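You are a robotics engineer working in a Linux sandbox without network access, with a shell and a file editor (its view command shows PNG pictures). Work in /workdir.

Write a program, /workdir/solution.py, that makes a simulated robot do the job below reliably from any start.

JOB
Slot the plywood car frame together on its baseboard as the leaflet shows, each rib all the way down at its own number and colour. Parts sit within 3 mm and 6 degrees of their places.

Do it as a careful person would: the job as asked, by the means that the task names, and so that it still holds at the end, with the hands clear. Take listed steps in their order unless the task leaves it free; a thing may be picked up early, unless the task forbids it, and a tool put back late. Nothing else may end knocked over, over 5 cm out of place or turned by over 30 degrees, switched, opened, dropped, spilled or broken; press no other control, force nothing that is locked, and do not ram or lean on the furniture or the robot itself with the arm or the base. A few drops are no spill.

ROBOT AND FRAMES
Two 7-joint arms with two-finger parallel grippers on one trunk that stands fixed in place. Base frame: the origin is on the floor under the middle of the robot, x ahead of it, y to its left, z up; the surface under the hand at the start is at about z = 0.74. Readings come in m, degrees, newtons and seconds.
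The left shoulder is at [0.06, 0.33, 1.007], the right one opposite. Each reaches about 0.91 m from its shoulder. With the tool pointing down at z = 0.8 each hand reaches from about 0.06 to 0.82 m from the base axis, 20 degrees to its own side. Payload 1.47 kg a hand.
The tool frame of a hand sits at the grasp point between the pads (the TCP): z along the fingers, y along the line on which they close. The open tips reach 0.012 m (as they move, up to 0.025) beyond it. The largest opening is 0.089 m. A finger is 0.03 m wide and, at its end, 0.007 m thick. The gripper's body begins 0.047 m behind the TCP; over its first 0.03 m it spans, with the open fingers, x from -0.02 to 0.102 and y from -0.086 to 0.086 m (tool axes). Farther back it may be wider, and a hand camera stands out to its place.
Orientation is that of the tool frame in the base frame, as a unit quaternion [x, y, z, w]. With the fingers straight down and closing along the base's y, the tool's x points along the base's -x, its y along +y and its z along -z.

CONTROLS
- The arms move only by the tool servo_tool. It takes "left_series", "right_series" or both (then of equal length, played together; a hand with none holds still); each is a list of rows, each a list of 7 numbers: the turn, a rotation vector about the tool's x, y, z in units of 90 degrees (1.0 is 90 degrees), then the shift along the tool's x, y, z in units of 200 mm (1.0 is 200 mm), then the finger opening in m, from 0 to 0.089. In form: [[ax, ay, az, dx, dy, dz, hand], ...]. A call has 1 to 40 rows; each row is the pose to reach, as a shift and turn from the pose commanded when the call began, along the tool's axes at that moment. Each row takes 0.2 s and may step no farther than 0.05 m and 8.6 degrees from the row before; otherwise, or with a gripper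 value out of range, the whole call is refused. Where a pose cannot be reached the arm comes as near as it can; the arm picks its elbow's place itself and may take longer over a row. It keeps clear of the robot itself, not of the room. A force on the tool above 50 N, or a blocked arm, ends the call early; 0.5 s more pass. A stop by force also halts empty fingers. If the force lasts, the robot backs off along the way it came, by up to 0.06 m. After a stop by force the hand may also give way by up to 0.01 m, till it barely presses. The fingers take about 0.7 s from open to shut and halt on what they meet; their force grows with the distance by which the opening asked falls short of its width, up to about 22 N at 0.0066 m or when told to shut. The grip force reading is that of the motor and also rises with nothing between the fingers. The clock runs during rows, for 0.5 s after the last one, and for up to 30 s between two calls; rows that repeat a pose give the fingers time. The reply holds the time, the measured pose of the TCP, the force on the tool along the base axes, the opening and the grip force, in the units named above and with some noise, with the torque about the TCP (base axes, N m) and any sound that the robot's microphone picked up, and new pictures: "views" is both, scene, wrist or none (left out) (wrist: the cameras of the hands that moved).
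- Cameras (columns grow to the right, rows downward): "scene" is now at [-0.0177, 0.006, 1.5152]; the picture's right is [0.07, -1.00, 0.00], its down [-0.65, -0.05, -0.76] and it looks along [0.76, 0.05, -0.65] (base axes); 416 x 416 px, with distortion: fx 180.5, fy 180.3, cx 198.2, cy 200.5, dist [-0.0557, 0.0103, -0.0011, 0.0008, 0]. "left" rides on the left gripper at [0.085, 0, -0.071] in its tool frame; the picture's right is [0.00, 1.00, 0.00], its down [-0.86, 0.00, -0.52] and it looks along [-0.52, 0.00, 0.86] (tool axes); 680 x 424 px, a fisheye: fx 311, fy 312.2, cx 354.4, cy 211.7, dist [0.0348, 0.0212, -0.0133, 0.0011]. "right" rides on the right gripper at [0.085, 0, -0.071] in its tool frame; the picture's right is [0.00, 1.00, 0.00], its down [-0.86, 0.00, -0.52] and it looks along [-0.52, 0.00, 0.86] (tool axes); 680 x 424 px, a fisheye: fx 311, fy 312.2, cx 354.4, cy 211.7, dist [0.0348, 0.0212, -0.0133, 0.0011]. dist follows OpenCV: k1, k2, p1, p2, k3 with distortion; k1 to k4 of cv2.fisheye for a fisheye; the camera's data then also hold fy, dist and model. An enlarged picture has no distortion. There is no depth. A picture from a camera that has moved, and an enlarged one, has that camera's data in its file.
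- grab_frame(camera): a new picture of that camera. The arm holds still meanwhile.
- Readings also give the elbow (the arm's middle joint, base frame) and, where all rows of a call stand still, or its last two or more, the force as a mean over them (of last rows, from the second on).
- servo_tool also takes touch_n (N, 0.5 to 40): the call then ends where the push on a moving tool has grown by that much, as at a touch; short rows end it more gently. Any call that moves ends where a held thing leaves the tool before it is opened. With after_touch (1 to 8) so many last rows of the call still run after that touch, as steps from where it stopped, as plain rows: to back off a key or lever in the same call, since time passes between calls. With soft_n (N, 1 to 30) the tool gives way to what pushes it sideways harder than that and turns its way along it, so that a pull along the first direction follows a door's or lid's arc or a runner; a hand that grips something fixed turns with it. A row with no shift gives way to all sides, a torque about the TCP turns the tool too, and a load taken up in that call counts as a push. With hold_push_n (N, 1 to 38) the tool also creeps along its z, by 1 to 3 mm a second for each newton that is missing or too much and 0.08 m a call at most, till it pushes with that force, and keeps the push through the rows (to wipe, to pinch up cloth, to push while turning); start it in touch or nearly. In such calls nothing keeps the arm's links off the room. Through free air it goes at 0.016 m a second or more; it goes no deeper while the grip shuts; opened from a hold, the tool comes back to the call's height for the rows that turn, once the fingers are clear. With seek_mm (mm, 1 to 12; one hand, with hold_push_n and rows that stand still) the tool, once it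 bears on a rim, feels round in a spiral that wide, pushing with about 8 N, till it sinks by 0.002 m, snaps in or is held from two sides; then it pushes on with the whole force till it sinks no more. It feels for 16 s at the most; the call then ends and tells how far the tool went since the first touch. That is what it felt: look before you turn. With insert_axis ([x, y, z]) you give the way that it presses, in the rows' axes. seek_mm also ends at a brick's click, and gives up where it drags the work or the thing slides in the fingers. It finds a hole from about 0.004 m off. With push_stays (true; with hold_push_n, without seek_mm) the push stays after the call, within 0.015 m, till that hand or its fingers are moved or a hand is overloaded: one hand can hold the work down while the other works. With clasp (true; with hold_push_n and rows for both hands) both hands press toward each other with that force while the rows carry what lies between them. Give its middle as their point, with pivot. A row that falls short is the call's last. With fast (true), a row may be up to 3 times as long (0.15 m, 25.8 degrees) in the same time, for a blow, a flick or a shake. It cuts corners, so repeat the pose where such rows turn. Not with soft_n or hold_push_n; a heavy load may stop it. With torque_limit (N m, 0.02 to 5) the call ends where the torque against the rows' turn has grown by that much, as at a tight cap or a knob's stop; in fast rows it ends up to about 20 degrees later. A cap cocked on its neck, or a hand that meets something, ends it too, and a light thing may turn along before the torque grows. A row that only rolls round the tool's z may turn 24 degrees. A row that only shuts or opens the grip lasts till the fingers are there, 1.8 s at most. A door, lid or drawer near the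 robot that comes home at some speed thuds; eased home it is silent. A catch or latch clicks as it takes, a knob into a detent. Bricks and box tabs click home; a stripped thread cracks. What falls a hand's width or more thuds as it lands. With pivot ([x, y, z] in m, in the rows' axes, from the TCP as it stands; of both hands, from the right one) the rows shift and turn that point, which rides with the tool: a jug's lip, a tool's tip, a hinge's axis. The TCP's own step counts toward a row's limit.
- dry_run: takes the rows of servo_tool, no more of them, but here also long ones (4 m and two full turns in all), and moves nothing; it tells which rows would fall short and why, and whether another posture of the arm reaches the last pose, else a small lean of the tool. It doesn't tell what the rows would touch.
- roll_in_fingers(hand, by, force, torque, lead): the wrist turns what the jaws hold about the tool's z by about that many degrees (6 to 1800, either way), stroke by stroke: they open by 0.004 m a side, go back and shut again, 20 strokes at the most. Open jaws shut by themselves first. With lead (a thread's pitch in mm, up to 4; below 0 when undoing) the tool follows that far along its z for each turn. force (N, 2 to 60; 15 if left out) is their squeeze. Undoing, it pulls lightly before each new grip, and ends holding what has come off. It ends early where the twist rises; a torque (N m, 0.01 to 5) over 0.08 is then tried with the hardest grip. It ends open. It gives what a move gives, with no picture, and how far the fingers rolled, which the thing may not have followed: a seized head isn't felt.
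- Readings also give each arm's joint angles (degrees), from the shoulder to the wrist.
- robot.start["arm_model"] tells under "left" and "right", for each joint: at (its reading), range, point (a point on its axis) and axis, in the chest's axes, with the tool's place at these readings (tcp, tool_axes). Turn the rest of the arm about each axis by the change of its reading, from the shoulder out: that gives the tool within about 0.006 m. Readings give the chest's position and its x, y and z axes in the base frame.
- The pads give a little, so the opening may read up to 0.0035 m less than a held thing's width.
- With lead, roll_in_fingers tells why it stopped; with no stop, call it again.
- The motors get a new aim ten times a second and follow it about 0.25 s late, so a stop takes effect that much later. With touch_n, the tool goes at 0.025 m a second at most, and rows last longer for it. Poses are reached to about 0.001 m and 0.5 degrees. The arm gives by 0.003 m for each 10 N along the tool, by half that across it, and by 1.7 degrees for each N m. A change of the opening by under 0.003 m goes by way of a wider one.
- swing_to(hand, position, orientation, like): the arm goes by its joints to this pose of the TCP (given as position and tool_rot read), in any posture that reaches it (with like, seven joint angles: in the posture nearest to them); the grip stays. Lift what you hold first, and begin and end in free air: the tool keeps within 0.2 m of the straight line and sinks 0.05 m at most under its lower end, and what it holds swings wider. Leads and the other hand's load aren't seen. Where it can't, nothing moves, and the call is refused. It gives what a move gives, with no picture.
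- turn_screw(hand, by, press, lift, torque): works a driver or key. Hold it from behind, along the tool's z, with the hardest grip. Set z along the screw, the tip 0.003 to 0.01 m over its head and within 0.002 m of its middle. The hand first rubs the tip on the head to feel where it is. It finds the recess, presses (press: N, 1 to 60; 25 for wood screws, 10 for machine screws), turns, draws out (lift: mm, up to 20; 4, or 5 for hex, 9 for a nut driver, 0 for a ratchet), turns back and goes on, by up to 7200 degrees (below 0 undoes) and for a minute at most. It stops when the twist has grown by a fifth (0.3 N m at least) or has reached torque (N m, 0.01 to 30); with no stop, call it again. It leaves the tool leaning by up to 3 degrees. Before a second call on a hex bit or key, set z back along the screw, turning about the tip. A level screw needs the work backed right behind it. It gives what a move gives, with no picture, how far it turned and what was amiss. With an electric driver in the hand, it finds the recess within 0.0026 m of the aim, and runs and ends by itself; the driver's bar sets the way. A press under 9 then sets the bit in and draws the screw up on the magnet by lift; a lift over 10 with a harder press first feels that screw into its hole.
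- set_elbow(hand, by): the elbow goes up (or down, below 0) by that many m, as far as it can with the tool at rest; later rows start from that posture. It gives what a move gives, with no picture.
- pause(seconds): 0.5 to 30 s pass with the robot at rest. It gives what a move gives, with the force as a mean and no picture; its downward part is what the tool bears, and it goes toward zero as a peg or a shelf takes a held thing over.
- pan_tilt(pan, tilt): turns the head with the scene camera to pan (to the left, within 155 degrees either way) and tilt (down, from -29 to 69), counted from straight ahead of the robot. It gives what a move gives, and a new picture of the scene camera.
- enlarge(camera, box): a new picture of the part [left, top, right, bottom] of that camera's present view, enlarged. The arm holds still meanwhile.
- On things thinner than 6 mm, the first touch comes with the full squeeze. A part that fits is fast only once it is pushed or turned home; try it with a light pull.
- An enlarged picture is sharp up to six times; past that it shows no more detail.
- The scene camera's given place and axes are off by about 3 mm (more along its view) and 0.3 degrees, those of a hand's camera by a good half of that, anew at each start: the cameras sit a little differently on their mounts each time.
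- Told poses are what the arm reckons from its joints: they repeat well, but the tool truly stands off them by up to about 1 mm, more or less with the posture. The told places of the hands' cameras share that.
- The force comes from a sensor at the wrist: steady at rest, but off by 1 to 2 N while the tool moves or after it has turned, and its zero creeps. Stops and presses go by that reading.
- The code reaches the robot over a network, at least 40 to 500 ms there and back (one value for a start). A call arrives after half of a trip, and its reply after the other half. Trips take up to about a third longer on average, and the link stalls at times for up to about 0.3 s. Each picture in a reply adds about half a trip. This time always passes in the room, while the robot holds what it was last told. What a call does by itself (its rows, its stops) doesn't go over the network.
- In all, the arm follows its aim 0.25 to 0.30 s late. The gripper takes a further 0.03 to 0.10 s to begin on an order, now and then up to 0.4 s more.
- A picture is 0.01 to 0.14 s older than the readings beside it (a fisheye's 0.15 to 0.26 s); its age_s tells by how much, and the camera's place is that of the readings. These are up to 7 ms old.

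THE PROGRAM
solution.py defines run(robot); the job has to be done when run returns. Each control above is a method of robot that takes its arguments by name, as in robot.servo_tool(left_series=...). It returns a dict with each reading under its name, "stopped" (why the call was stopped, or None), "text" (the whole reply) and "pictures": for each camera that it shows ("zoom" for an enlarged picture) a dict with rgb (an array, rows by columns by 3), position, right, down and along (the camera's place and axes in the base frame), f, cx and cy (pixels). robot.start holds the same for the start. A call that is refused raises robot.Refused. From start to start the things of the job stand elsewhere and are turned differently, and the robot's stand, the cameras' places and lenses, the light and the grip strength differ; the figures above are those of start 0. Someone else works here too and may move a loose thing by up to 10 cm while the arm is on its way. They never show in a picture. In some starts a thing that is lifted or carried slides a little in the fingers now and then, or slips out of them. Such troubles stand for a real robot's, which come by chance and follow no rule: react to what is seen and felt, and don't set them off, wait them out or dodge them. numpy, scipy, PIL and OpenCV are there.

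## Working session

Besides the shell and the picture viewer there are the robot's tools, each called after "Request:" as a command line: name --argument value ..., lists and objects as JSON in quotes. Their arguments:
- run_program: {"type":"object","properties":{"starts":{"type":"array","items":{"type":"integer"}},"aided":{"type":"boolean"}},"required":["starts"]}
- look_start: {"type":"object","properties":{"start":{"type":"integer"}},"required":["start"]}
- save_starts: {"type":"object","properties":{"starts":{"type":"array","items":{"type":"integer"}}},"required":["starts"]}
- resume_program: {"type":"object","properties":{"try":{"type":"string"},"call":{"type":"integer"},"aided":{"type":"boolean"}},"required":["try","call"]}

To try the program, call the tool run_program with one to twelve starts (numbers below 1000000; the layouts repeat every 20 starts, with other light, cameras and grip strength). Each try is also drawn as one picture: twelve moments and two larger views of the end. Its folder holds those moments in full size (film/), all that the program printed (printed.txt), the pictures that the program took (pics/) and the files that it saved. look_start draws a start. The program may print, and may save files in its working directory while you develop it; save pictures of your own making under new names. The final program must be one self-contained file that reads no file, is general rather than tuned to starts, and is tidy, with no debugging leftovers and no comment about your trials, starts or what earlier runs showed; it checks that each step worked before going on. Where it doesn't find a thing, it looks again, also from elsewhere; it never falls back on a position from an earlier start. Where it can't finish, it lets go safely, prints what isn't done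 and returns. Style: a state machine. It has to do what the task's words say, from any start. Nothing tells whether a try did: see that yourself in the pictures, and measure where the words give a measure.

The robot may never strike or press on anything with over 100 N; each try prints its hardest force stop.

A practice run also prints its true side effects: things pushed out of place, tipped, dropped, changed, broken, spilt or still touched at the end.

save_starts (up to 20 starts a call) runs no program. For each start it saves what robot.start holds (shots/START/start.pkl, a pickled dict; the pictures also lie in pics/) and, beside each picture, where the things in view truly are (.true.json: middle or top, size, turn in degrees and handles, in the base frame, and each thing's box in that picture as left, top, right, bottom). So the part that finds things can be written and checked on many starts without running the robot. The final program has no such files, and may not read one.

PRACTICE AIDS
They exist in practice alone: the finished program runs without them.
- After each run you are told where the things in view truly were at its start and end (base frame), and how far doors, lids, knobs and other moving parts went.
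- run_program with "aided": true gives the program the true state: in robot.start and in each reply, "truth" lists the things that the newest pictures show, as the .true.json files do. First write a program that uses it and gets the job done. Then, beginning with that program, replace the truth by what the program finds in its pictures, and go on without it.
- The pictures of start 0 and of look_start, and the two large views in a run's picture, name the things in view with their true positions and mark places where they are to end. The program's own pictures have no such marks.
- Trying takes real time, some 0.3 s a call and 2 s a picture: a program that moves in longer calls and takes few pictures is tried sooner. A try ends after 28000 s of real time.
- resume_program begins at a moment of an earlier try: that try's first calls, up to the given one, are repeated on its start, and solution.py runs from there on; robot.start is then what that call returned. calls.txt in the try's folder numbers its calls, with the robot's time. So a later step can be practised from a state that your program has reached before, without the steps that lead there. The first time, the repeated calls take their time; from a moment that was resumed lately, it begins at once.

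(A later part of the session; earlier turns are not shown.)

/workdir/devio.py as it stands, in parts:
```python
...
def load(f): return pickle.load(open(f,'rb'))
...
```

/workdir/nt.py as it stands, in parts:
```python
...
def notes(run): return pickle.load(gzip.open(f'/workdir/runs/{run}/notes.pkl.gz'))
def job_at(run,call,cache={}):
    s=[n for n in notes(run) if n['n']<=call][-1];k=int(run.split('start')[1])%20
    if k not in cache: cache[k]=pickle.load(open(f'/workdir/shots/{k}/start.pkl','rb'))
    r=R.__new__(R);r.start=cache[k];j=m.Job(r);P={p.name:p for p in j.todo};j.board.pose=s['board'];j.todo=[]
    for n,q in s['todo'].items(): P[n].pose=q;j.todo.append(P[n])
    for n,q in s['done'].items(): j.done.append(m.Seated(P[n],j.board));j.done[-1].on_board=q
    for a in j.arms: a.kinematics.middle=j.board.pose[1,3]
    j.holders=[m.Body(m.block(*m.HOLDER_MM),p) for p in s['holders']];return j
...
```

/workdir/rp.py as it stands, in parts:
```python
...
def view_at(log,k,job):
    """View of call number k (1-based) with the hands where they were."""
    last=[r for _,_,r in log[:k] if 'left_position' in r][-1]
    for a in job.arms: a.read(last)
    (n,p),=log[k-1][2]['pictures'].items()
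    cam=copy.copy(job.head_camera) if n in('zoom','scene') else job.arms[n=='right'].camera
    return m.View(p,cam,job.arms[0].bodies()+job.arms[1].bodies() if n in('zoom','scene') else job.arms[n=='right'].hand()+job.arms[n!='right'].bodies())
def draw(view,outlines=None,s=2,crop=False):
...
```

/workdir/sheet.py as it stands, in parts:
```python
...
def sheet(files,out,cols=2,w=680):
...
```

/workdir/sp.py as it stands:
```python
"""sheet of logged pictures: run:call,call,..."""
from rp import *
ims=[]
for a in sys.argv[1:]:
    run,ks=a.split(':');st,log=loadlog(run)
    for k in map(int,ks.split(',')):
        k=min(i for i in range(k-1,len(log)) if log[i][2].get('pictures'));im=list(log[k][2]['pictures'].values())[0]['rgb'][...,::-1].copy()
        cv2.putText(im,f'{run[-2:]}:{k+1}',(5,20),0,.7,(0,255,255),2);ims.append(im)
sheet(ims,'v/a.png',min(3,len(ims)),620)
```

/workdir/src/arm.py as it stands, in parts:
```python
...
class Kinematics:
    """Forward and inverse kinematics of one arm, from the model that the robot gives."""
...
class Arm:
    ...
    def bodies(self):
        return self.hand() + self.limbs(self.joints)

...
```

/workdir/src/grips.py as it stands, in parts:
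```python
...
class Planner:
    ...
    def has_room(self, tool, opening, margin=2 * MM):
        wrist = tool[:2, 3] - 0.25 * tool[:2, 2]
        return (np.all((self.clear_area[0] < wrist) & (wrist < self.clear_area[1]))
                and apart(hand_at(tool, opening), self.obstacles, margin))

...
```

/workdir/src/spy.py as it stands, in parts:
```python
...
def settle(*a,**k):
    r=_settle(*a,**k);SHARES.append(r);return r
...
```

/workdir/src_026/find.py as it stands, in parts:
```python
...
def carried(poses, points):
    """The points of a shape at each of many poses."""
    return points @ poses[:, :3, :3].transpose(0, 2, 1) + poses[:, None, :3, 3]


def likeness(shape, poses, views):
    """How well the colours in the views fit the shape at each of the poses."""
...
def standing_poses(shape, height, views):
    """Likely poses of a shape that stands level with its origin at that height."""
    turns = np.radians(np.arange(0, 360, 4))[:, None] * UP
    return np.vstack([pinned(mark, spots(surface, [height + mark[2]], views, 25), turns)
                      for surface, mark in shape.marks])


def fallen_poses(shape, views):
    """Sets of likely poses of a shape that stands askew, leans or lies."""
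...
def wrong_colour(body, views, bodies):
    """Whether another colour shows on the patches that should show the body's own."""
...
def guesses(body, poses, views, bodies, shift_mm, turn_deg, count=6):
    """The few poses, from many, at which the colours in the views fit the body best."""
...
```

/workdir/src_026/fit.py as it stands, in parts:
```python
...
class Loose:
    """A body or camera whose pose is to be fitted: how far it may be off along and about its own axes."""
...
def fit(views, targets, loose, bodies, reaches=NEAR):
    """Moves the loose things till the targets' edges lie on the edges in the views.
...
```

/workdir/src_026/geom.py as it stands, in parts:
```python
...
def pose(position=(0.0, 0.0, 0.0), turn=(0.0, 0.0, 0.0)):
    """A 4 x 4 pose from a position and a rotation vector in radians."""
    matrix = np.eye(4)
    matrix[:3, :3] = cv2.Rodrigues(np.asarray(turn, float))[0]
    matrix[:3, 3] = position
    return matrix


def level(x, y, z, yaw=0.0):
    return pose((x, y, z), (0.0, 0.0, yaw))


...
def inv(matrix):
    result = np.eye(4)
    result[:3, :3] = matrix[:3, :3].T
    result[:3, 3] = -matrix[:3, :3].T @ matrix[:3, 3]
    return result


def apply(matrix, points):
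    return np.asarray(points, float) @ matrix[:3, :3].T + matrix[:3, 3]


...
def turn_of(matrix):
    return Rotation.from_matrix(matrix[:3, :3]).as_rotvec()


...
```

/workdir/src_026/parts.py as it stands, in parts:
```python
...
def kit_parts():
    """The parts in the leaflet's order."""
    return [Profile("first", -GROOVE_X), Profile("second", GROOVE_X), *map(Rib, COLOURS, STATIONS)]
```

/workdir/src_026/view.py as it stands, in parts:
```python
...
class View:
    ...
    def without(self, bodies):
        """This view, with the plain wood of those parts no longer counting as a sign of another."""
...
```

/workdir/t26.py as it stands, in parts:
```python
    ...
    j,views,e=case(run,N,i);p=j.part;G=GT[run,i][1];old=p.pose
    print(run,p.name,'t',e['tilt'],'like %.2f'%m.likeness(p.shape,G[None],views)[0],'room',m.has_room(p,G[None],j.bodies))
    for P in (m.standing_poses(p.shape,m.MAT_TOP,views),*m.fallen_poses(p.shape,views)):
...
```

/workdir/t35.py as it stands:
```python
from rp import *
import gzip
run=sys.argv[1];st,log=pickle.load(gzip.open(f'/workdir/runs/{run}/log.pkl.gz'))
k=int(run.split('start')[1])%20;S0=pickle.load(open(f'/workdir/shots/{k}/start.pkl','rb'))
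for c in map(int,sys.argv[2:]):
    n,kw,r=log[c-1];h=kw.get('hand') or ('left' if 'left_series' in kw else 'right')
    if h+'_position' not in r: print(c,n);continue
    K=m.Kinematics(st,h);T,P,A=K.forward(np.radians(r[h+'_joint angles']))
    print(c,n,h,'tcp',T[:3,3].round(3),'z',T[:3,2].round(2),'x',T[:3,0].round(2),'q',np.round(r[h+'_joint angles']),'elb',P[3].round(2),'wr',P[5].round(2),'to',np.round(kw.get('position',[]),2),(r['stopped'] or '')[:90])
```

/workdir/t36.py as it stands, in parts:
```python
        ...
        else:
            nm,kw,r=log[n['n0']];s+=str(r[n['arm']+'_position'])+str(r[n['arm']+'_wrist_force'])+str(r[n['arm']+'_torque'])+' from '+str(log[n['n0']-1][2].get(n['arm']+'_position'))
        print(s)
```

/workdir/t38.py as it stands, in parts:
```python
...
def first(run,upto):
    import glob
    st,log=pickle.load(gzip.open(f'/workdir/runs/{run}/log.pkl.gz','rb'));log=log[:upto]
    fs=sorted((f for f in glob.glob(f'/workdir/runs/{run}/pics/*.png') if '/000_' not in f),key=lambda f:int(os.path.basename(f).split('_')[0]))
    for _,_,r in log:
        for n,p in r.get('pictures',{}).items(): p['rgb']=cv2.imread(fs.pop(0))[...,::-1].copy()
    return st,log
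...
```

```bash
cd /workdir && cat > t39.py <<'EOF'
from t38 import *
run='028_start49';N=notes(run)[0];st,log=first(run,200);j=job_at(run,N['n'])
for a,c in zip(j.arms,N['cams']): a.camera.pose,a.camera.white=c;a.kinematics=m.Kinematics(st,a.side)
red=j.todo[2];T=m.level(.535,.345,.752)
def rep(t): d=m.inv(T)@red.pose;d=d if d[0,0]>0 else d@m.HALF_TURN;print(t,d[:3,3]*1e3,np.degrees(m.turn_of(d)),'like %.2f'%m.likeness(red.shape,red.pose[None],V)[0],m.wrong_colour(red,V,j.bodies))
ims=[]
for ks in ([8,11,15,18],[188,191]):
    V=[view_at(log,k,j) for k in ks]
    red.pose=T;rep('%.2f'%m.settle(red,V,j.bodies,(2,1,.5),(.1,.1,.6)))
    ims+=[draw(v,None,3,True) for v in V if any(o.view is v for o in m.fit.outlines)]
    red.pose=T;rep('%.2f'%m.fit(V,[red],[m.Loose(red,4,4,red.shape.middle)],j.bodies,m.NEAR)[0])
V=[view_at(log,k+1,j) for k in range(N['n']) if set(log[k][2].get('pictures',{}))&{'left','right'}]
red.pose=None
for p in m.guesses(red,m.standing_poses(red.shape,m.MAT_TOP,V),V,j.bodies,(6,2,0),(0,0,2)):
    red.pose=p;rep('guess');rep('   %.2f'%m.settle(red,V,j.bodies,(2,1,.5),(.1,.1,.6)))
sheet(ims,'v/a.png',3,600)
EOF
python t39.py
```

```text
0.36 [ 0.71 -2.28 -0.09] [-0.01  0.   -0.38] like 0.65 False
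0.37 [ 1.53 -2.99  5.36] [-0.54 -0.61 -0.38] like 0.51 False
0.77 [-4.05 -1.83 -0.9 ] [-0.01 -0.   -0.26] like 0.48 False
0.77 [-4.05 -1.75 -1.62] [-0.09 -0.56 -0.32] like 0.48 False
guess [ 1.27 -2.48  0.  ] [ 0.    0.   -1.17] like 0.78 False
   0.36 [ 0.72 -2.47 -0.15] [-0.01  0.   -0.51] like 0.75 False
guess [ 2.47 -1.65  0.  ] [ 0.    0.   -1.07] like 0.77 False
   0.35 [ 0.72 -1.81  0.  ] [-0.01  0.   -1.14] like 0.75 False
guess [-14.06 108.32   0.  ] [0.   0.   0.65] like 0.35 False
   0.05 [-13.1  108.38  -0.  ] [ 0.   -0.    0.63] like 0.35 False
guess [  -5.67 -683.73    0.  ] [ 0.    0.   -0.15] like 0.34 False
   0.00 [  -5.67 -683.73    0.  ] [ 0.    0.   -0.15] like 0.34 False
guess [  -6.55 -683.79    0.  ] [ 0.    0.   -0.36] like 0.33 False
   0.00 [  -6.55 -683.79    0.  ] [ 0.   -0.   -0.36] like 0.33 False
guess [-13.77 108.64   0.  ] [0.   0.   0.65] like 0.35 False
   0.05 [-13.08 108.68  -0.  ] [ 0.   -0.    0.64] like 0.34 False
```

View /workdir/v/a.png

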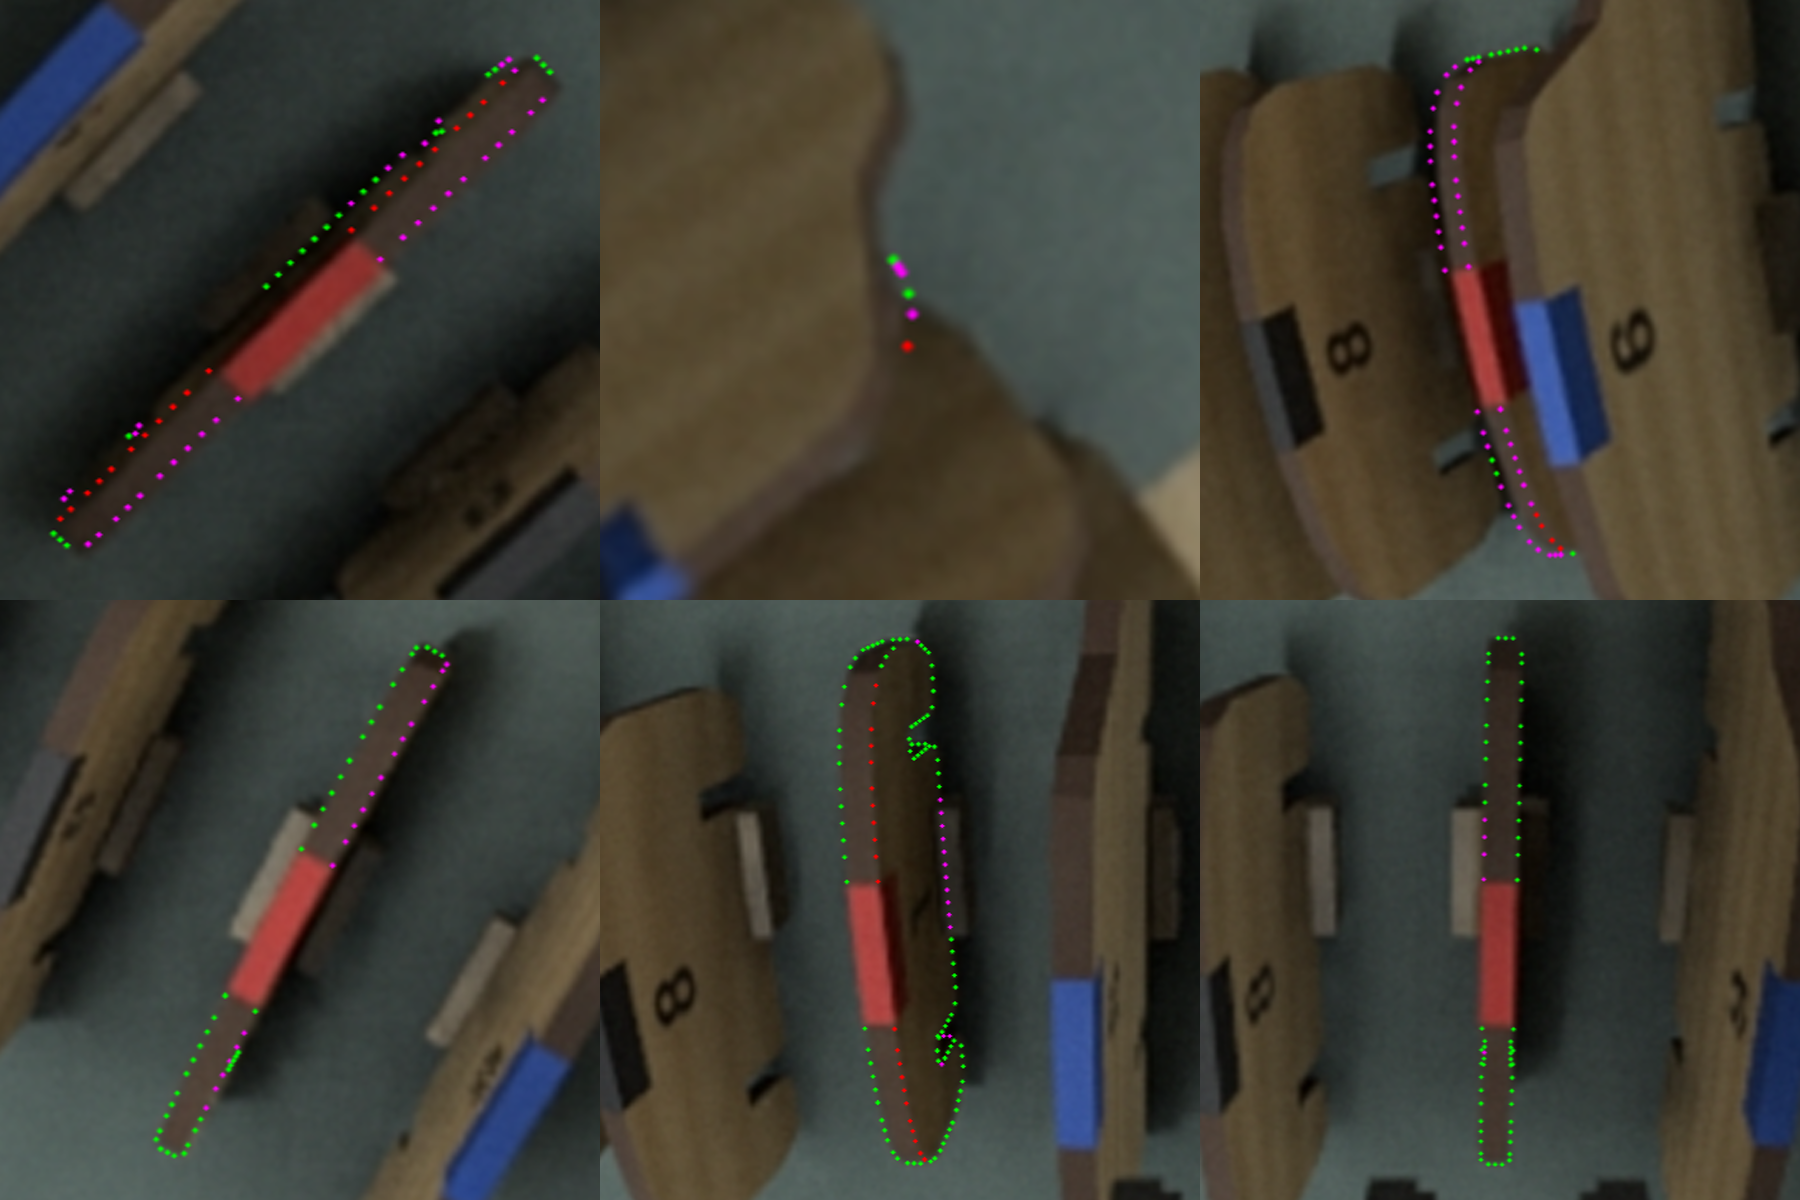

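```bash
cd /workdir && cat > t40.py <<'EOF'
from nt import *
from scipy.spatial.transform import Rotation as Ro
for run in sys.argv[1:]:
    st,log=pickle.load(gzip.open(f'/workdir/runs/{run}/log.pkl.gz'));N=notes(run)
    for i,n in enumerate(N):
        if n['state']!='shove' or n['next']!='search': continue
        h=n['arm'];P0=n['todo'][n['part']];P1=N[i+1]['todo'][n['part']];sh={p.name:p for p in m.kit_parts()}[n['part']].shape
        c0,c1=m.apply(P0,sh.middle),m.apply(P1,sh.middle);F=[(kw,r,log[k-1][2]) for k,(nm,kw,r) in enumerate(log) if n['n0']<=k<n['n'] and 'touch_n' in kw]
        s=f"{run[9:]} {n['n0']} {n['part'][:3]} c{np.round((c0-n['board'][:3,3])*1e3).astype(int).tolist()} n{P0[:3,1].round(1).tolist()} mv{np.round((c1-c0)*1e3).astype(int).tolist()}"
        kw,r,b=F[-1];d=np.array(r[h+'_position'])-b[h+'_position'];want=np.linalg.norm(kw[h+'_series'][-1][3:6])*200
        s+=f" | {len(F)} from{np.round((b[h+'_position']-c0)*1e3).astype(int).tolist()} went{np.round(d*1e3).astype(int).tolist()}/{want:.0f} {'T' if r['stopped'] else ''}{np.round(r[h+'_wrist_force']).astype(int).tolist()}"
        print(s.replace(', ',','))
EOF
python t40.py 028_start{41,42,43,46,49,64,65,67,68,70,71,73}
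```

```text
41 175 red c[33,256,1] n[-0.0,-0.9,-0.4] mv[-30,2,0] | 2 from[66,7,26] went[-35,1,0]/35 [0,0,0]
41 416 gre c[29,265,25] n[-0.0,0.8,0.6] mv[-33,0,-2] | 2 from[79,24,0] went[-35,1,0]/35 [0,0,0]
42 232 ora c[54,-355,5] n[0.0,0.5,0.9] mv[30,4,-5] | 2 from[-86,-1,6] went[35,0,0]/35 [0,0,0]
42 253 ora c[83,-351,0] n[-0.0,-0.4,-0.9] mv[22,3,-2] | 2 from[-75,4,21] went[27,3,0]/35 T[-1,0,0]
42 447 yel c[16,-200,-3] n[-0.0,0.5,-0.9] mv[27,-4,-1] | 2 from[-85,-4,8] went[28,0,0]/35 T[-1,0,1]
49 467 gre c[30,282,2] n[0.0,0.4,0.9] mv[29,1,1] | 2 from[-86,9,4] went[34,0,0]/35 T[0,0,0]
49 486 gre c[60,283,3] n[-0.0,0.5,0.9] mv[-36,0,0] | 2 from[79,1,17] went[-35,-1,0]/35 [2,-1,1]
49 506 gre c[24,283,3] n[-0.0,0.5,0.9] mv[30,0,1] | 2 from[-86,9,3] went[35,-1,0]/35 [0,0,0]
49 525 gre c[54,283,3] n[-0.0,-0.5,-0.9] mv[-30,0,0] | 2 from[77,18,13] went[-34,0,0]/35 [1,0,1]
49 545 gre c[24,283,3] n[-0.0,0.5,0.9] mv[30,0,0] | 2 from[-78,19,13] went[35,0,0]/35 [-1,0,1]
49 566 gre c[54,283,3] n[0.0,0.5,0.9] mv[-30,0,0] | 2 from[78,18,13] went[-35,0,0]/35 [0,0,0]
49 587 gre c[24,283,3] n[0.0,0.5,0.9] mv[30,0,0] | 2 from[-78,19,13] went[35,-1,0]/35 [-1,0,0]
49 608 gre c[54,283,3] n[-0.0,-0.5,-0.9] mv[-30,0,0] | 2 from[78,18,13] went[-35,1,0]/35 [1,0,0]
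49 629 gre c[24,283,3] n[-0.0,0.5,0.9] mv[31,0,0] | 2 from[-78,19,13] went[34,0,1]/35 T[0,0,0]
49 649 gre c[55,283,4] n[0.0,0.5,0.9] mv[-35,0,-1] | 2 from[79,-2,17] went[-35,0,0]/35 [2,0,0]
49 669 gre c[20,283,3] n[-0.0,0.5,0.9] mv[30,0,0] | 2 from[-86,25,6] went[35,0,-1]/35 [0,0,0]
49 688 gre c[50,283,3] n[0.0,-0.5,-0.9] mv[-29,0,0] | 2 from[78,20,13] went[-35,0,0]/35 [1,0,0]
49 708 gre c[20,284,3] n[0.0,-0.5,-0.9] mv[-30,1,-1] | 2 from[86,14,6] went[-35,0,0]/35 [0,0,0]
64 122 red c[24,212,-7] n[-0.0,0.4,0.9] mv[5,2,-1] | 2 from[-78,-3,13] went[7,-1,-1]/45 T[0,0,0]
64 143 red c[29,214,-8] n[0.0,0.4,0.9] mv[5,0,0] | 2 from[-86,0,18] went[7,1,-1]/35 T[0,0,0]
64 163 red c[34,214,-8] n[0.0,0.4,0.9] mv[1,0,0] | 2 from[-86,2,18] went[6,0,0]/35 T[0,0,0]
64 183 red c[35,214,-8] n[-0.0,-0.4,-0.9] mv[6,0,0] | 2 from[-79,-3,14] went[7,0,0]/35 T[0,0,0]
64 204 red c[41,213,-8] n[0.0,0.4,0.9] mv[9,0,0] | 2 from[-78,-4,14] went[12,0,0]/35 T[0,0,0]
64 225 red c[50,213,-8] n[-0.0,-0.4,-0.9] mv[7,0,0] | 2 from[-78,-4,13] went[7,-1,1]/35 T[0,0,0]
64 370 yel c[26,-199,-2] n[-0.0,0.5,-0.9] mv[31,-5,-1] | 2 from[-85,-4,7] went[36,0,1]/35 [0,0,0]
64 389 yel c[57,-204,-3] n[-0.0,0.4,-0.9] mv[30,0,0] | 2 from[-85,0,9] went[35,0,0]/35 [0,0,0]
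64 408 yel c[88,-204,-4] n[-0.0,-0.4,0.9] mv[31,-5,-1] | 2 from[-85,1,9] went[35,0,0]/35 [0,0,0]
64 490 gre c[28,256,23] n[0.0,0.9,0.3] mv[29,3,-1] | 2 from[-97,8,-13] went[33,-1,0]/35 [0,0,0]
64 509 gre c[56,259,22] n[-0.0,0.9,0.4] mv[28,0,0] | 2 from[-90,24,-9] went[34,1,0]/35 [0,0,0]
65 280 gre c[28,254,24] n[-0.0,-1.0,-0.2] mv[-34,4,-1] | 2 from[78,7,17] went[-35,0,1]/35 [0,0,0]
65 561 bla c[13,202,-2] n[-0.0,-0.5,-0.9] mv[23,4,-1] | 2 from[-77,12,8] went[26,0,1]/55 T[0,0,0]
65 580 bla c[36,206,-3] n[0.0,0.4,0.9] mv[1,0,0] | 2 from[-78,9,9] went[4,0,-1]/35 T[0,0,0]
65 599 bla c[36,206,-3] n[0.0,0.4,0.9] mv[2,0,0] | 2 from[-77,9,9] went[3,0,0]/35 T[0,0,0]
65 618 bla c[38,206,-3] n[-0.0,-0.4,-0.9] mv[31,0,0] | 2 from[-82,3,9] went[35,-1,0]/35 [0,0,0]
65 639 bla c[69,206,-3] n[0.0,0.4,0.9] mv[31,0,0] | 2 from[-78,9,9] went[35,-1,0]/35 [0,0,0]
67 388 gre c[25,254,23] n[0.0,0.9,0.3] mv[28,3,-1] | 2 from[-98,15,-13] went[35,-1,0]/35 [0,0,0]
73 336 gre c[43,251,23] n[-0.0,1.0,0.2] mv[30,3,-1] | 2 from[-78,11,15] went[35,1,0]/35 [0,0,0]
```

```bash
cd /workdir && grep -n "search" runs/028_start46/dev.txt | sed -n '5,8p' | cut -c1-150; grep -n "search\|SKIP" runs/028_start67/dev.txt | sed -n '3,8p' | cut -c1-150; grep -n "STOP 9[789]" runs/028_start49/dev.txt | head -3; python t35.py 028_start49 970 971 988 990 991
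```

```text
55:187-189 389s recover>search orange r sh[]
56:189-233 477s search>EXC orange r sh[0.24, 0.24, 0.26, 0.25, 0.22, 0.22] part[14.8 90.2 -8.5 -2.2 -11.8]
61:244-247 531s recover>search yellow r sh[]
62:247-260 549s search>locate yellow r sh[0.23, 0.81, 0.81, 0.81, 0.32, 0.24] part[0.2 -1.3 -0.3 -0.1 0.3]
32:106-108 200s recover>search second r sh[]
33:108-123 217s search>locate second r sh[0.2, 0.87, 0.87, 0.81, 0.66, 0.69] part[0.3 40.2 -0.3 0.3 -1.0]
39:134-137 283s recover>search second r sh[]
40:137-183 369s search>EXC second r sh[0.09, 0.09, 0.07, 0.1, 0.1, 0.11] part[-26.0 38.7 -43.7 0.3 43.7]
41:SKIP second side profile: the second side profile was not found
45:195-197 420s recover>search red l sh[]
220:   STOP 971 2089.8 ght hand): the arm was blocked; the commanded pose is now t
225:   STOP 988 2130.8 ght hand): the arm was blocked; the commanded pose is now t
229:   STOP 991 2133.3 ght hand): the arm was blocked (hand on something outside);
970 grab_frame
971 swing_to right tcp [ 0.42 -0.37  0.97] z [ 0.25  0.74 -0.63] x [ 0.93 -0.36 -0.06] q [-35. -14.   0. 141.  50.  78. -34.] elb [ 0.04 -0.32  1.3 ] wr [ 0.31 -0.5   1.16] to [ 0.41 -0.38  0.97] stopped (right hand): the arm was blocked; the commanded pose is now the measured one
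988 swing_to right tcp [ 0.42 -0.37  0.97] z [ 0.26  0.73 -0.63] x [ 0.93 -0.37 -0.04] q [-35. -14.   0. 141.  50.  77. -34.] elb [ 0.04 -0.32  1.3 ] wr [ 0.31 -0.5   1.16] to [ 0.41 -0.38  0.97] stopped (right hand): the arm was blocked; the commanded pose is now the measured one
990 servo_tool right tcp [ 0.42 -0.37  0.97] z [ 0.26  0.73 -0.63] x [ 0.93 -0.37 -0.04] q [-35. -14.   0. 141.  50.  77. -34.] elb [ 0.04 -0.32  1.3 ] wr [ 0.31 -0.5   1.16] to [] 
991 swing_to right tcp [ 0.42 -0.37  0.97] z [ 0.26  0.73 -0.63] x [ 0.93 -0.37 -0.05] q [-35. -14.   0. 141.  50.  78. -34.] elb [ 0.04 -0.32  1.3 ] wr [ 0.31 -0.5   1.16] to [ 0.53 -0.36  0.97] stopped (right hand): the arm was blocked (hand on something outside); the commanded pose 
```

```bash
cd /workdir && python sp.py 028_start46:191,195,198,201 028_start67:139,143,146,149,175
```

```text
(no output)
```

View /workdir/v/a.png

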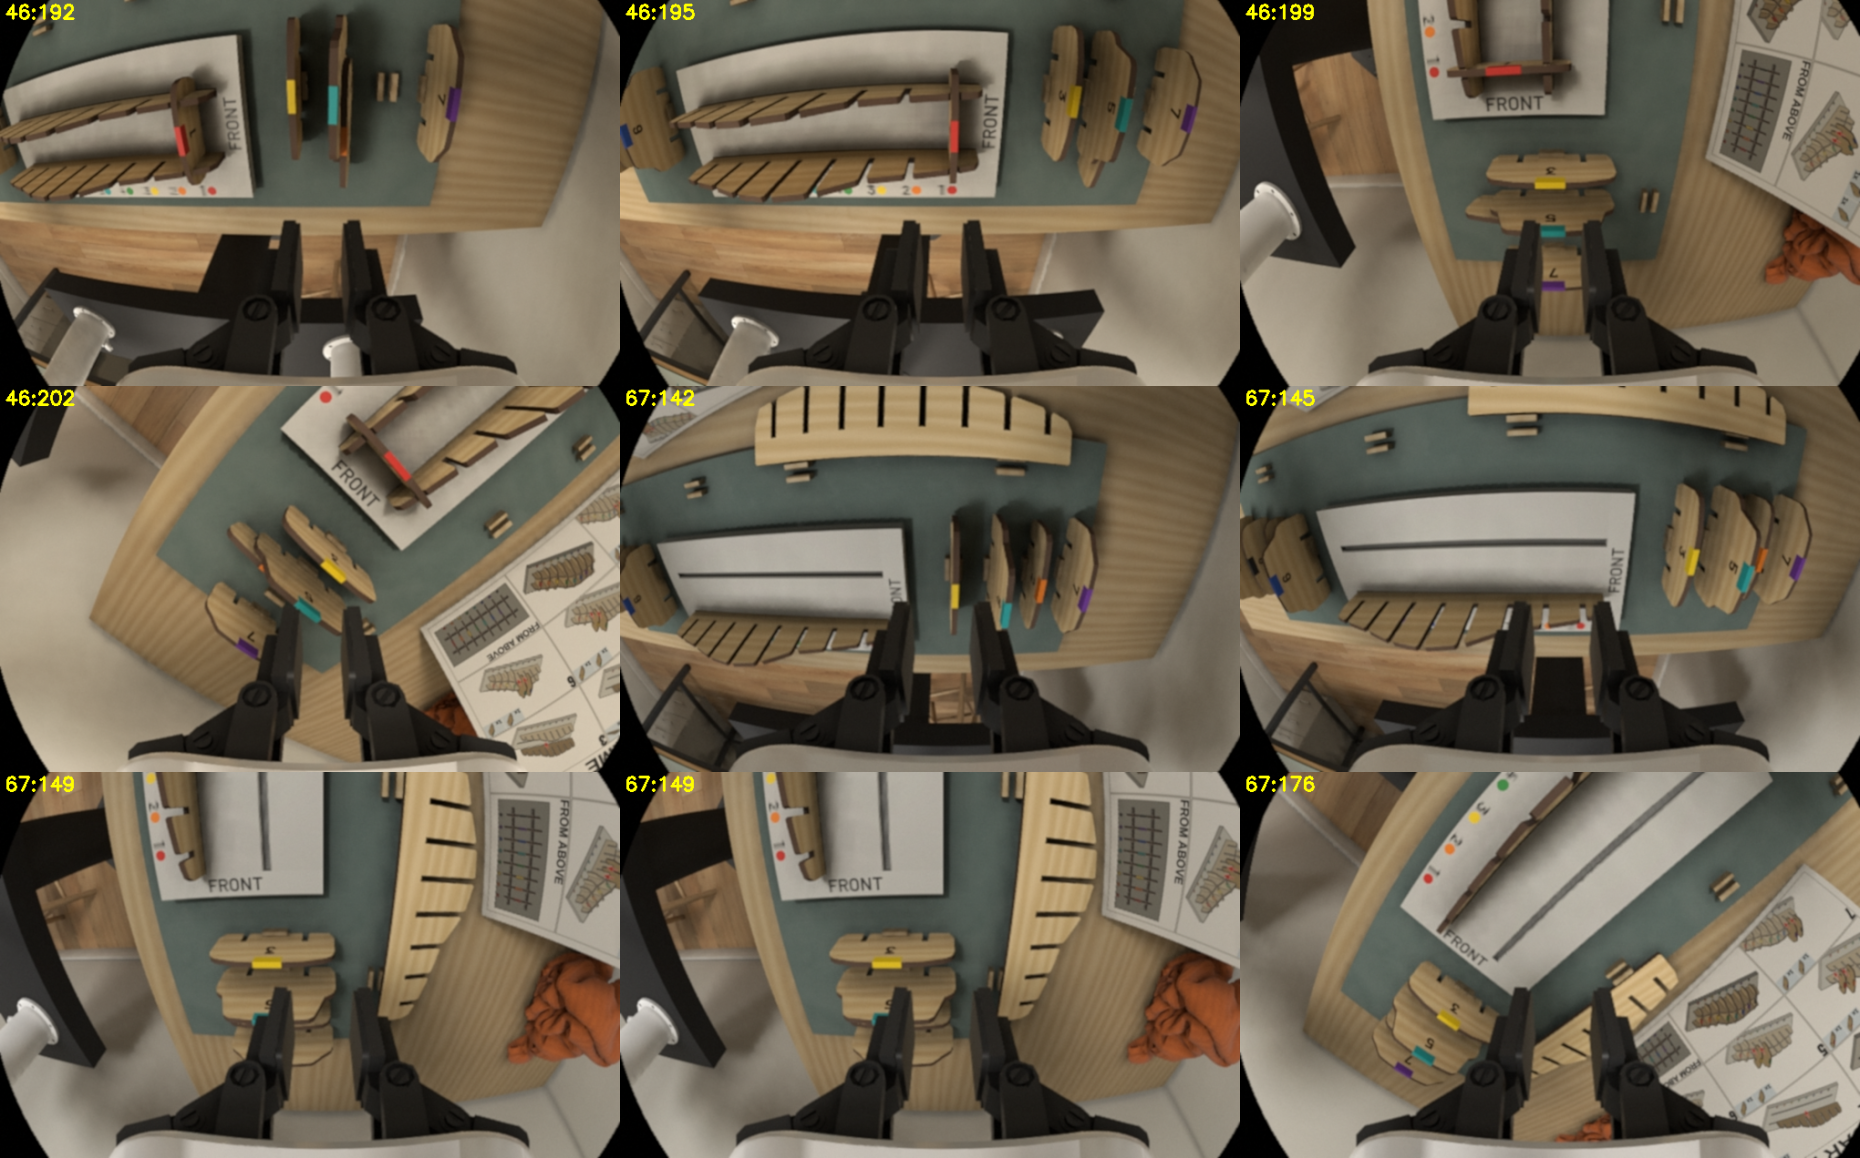

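```bash
cd /workdir && cat > t41.py <<'EOF'
from t38 import *
run='028_start67';N=[n for n in notes(run) if n['n']<=137][-1];st,log=first(run,183);j=job_at(run,137)
for a,c in zip(j.arms,N['cams']): a.camera.pose,a.camera.white=c;a.kinematics=m.Kinematics(st,a.side)
p=j.part;ks=[k+1 for k in range(137,153) if log[k][2].get('pictures')];print(ks);V=[view_at(log,k,j) for k in ks]
print([e for e in notes(run)[len([n for n in notes(run) if n['n']<=183])-1]['truth']['prof']])
best=None
for yaw in(90,-90):
  for t in (100,-100):
    P=m.pose((.812,-.089,.754))@m.level(0,0,0,np.radians(yaw-1))@m.pose(turn=m.ALONG*np.radians(t))@m.pose(-p.shape.middle)
    p.pose=P;s=m.settle(p,V,j.bodies,(3,2.5,2.5),(3,3,3),m.FAR);print(yaw,t,round(s,2),m.likeness(p.shape,p.pose[None],V),m.has_room(p,p.pose[None],j.bodies))
    if best is None or s>best[0]: best=s,p.pose
T=best[1];p.pose=None
V=[v.without(j.bodies[1:]) for v in V];E=m.carried(T[None],np.array([p.shape.low,p.shape.high,p.shape.middle]))[0]
def d(P): return np.linalg.norm(m.carried(P,np.array([p.shape.low,p.shape.high,p.shape.middle]))-E,axis=2).max(1)
for P in (m.standing_poses(p.shape,m.MAT_TOP,V),*m.fallen_poses(p.shape,V)):
    L=m.likeness(p.shape,P,V);D=np.minimum(d(P),d(P@m.HALF_TURN));k=D.argmin();G=m.guesses(p,P,V,j.bodies,(25*p.shape.high[0]/.3,4,4),(6,6,6),3)
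    print(len(P),'best %.2f'%L.max(),'nearest %.3f like %.2f rank %d'%(D[k],L[k],(L>L[k]).sum()),'guesses',m.likeness(p.shape,G,V),np.minimum(d(G),d(G@m.HALF_TURN)))
EOF
python t41.py
```

```text
[142, 145, 149, 152]
[{'name': 'side profile', 'centre': [0.566, 0.105, 0.815], 'size': [0.33, 0.006, 0.101], 'yaw': -90.0, 'tilt': 0, 'foot_top_z': [0.764, 0.865]}, {'name': 'side profile', 'centre': [0.811, -0.089, 0.754], 'size': [0.33, 0.006, 0.101], 'yaw': -91.0, 'tilt': 102, 'foot_top_z': [0.735, 0.773]}]
90 100 0.64 [0.8] [ True]
90 -100 0.22 [0.39] [ True]
-90 100 0.2 [0.38] [ True]
-90 -100 0.76 [0.92] [ True]
20250 best 0.16 nearest 0.107 like 0.01 rank 8923 guesses [0.32 0.19 0.19] [0.39 0.39 0.4 ]
40000 best 0.17 nearest 0.051 like 0.03 rank 5911 guesses [0.7  0.7  0.68] [0.11 0.1  0.12]
40000 best 0.55 nearest 0.053 like 0.32 rank 25 guesses [0.71 0.7  0.66] [0.11 0.11 0.13]
60000 best 0.49 nearest 0.027 like 0.18 rank 1281 guesses [0.72 0.71 0.7 ] [0.12 0.1  0.14]
40000 best 0.47 nearest 0.036 like 0.13 rank 696 guesses [0.72 0.63 0.66] [0.04 0.12 0.06]
60000 best 0.44 nearest 0.029 like -0.19 rank 54721 guesses [0.67 0.56 0.54] [0.05 0.09 0.1 ]
```

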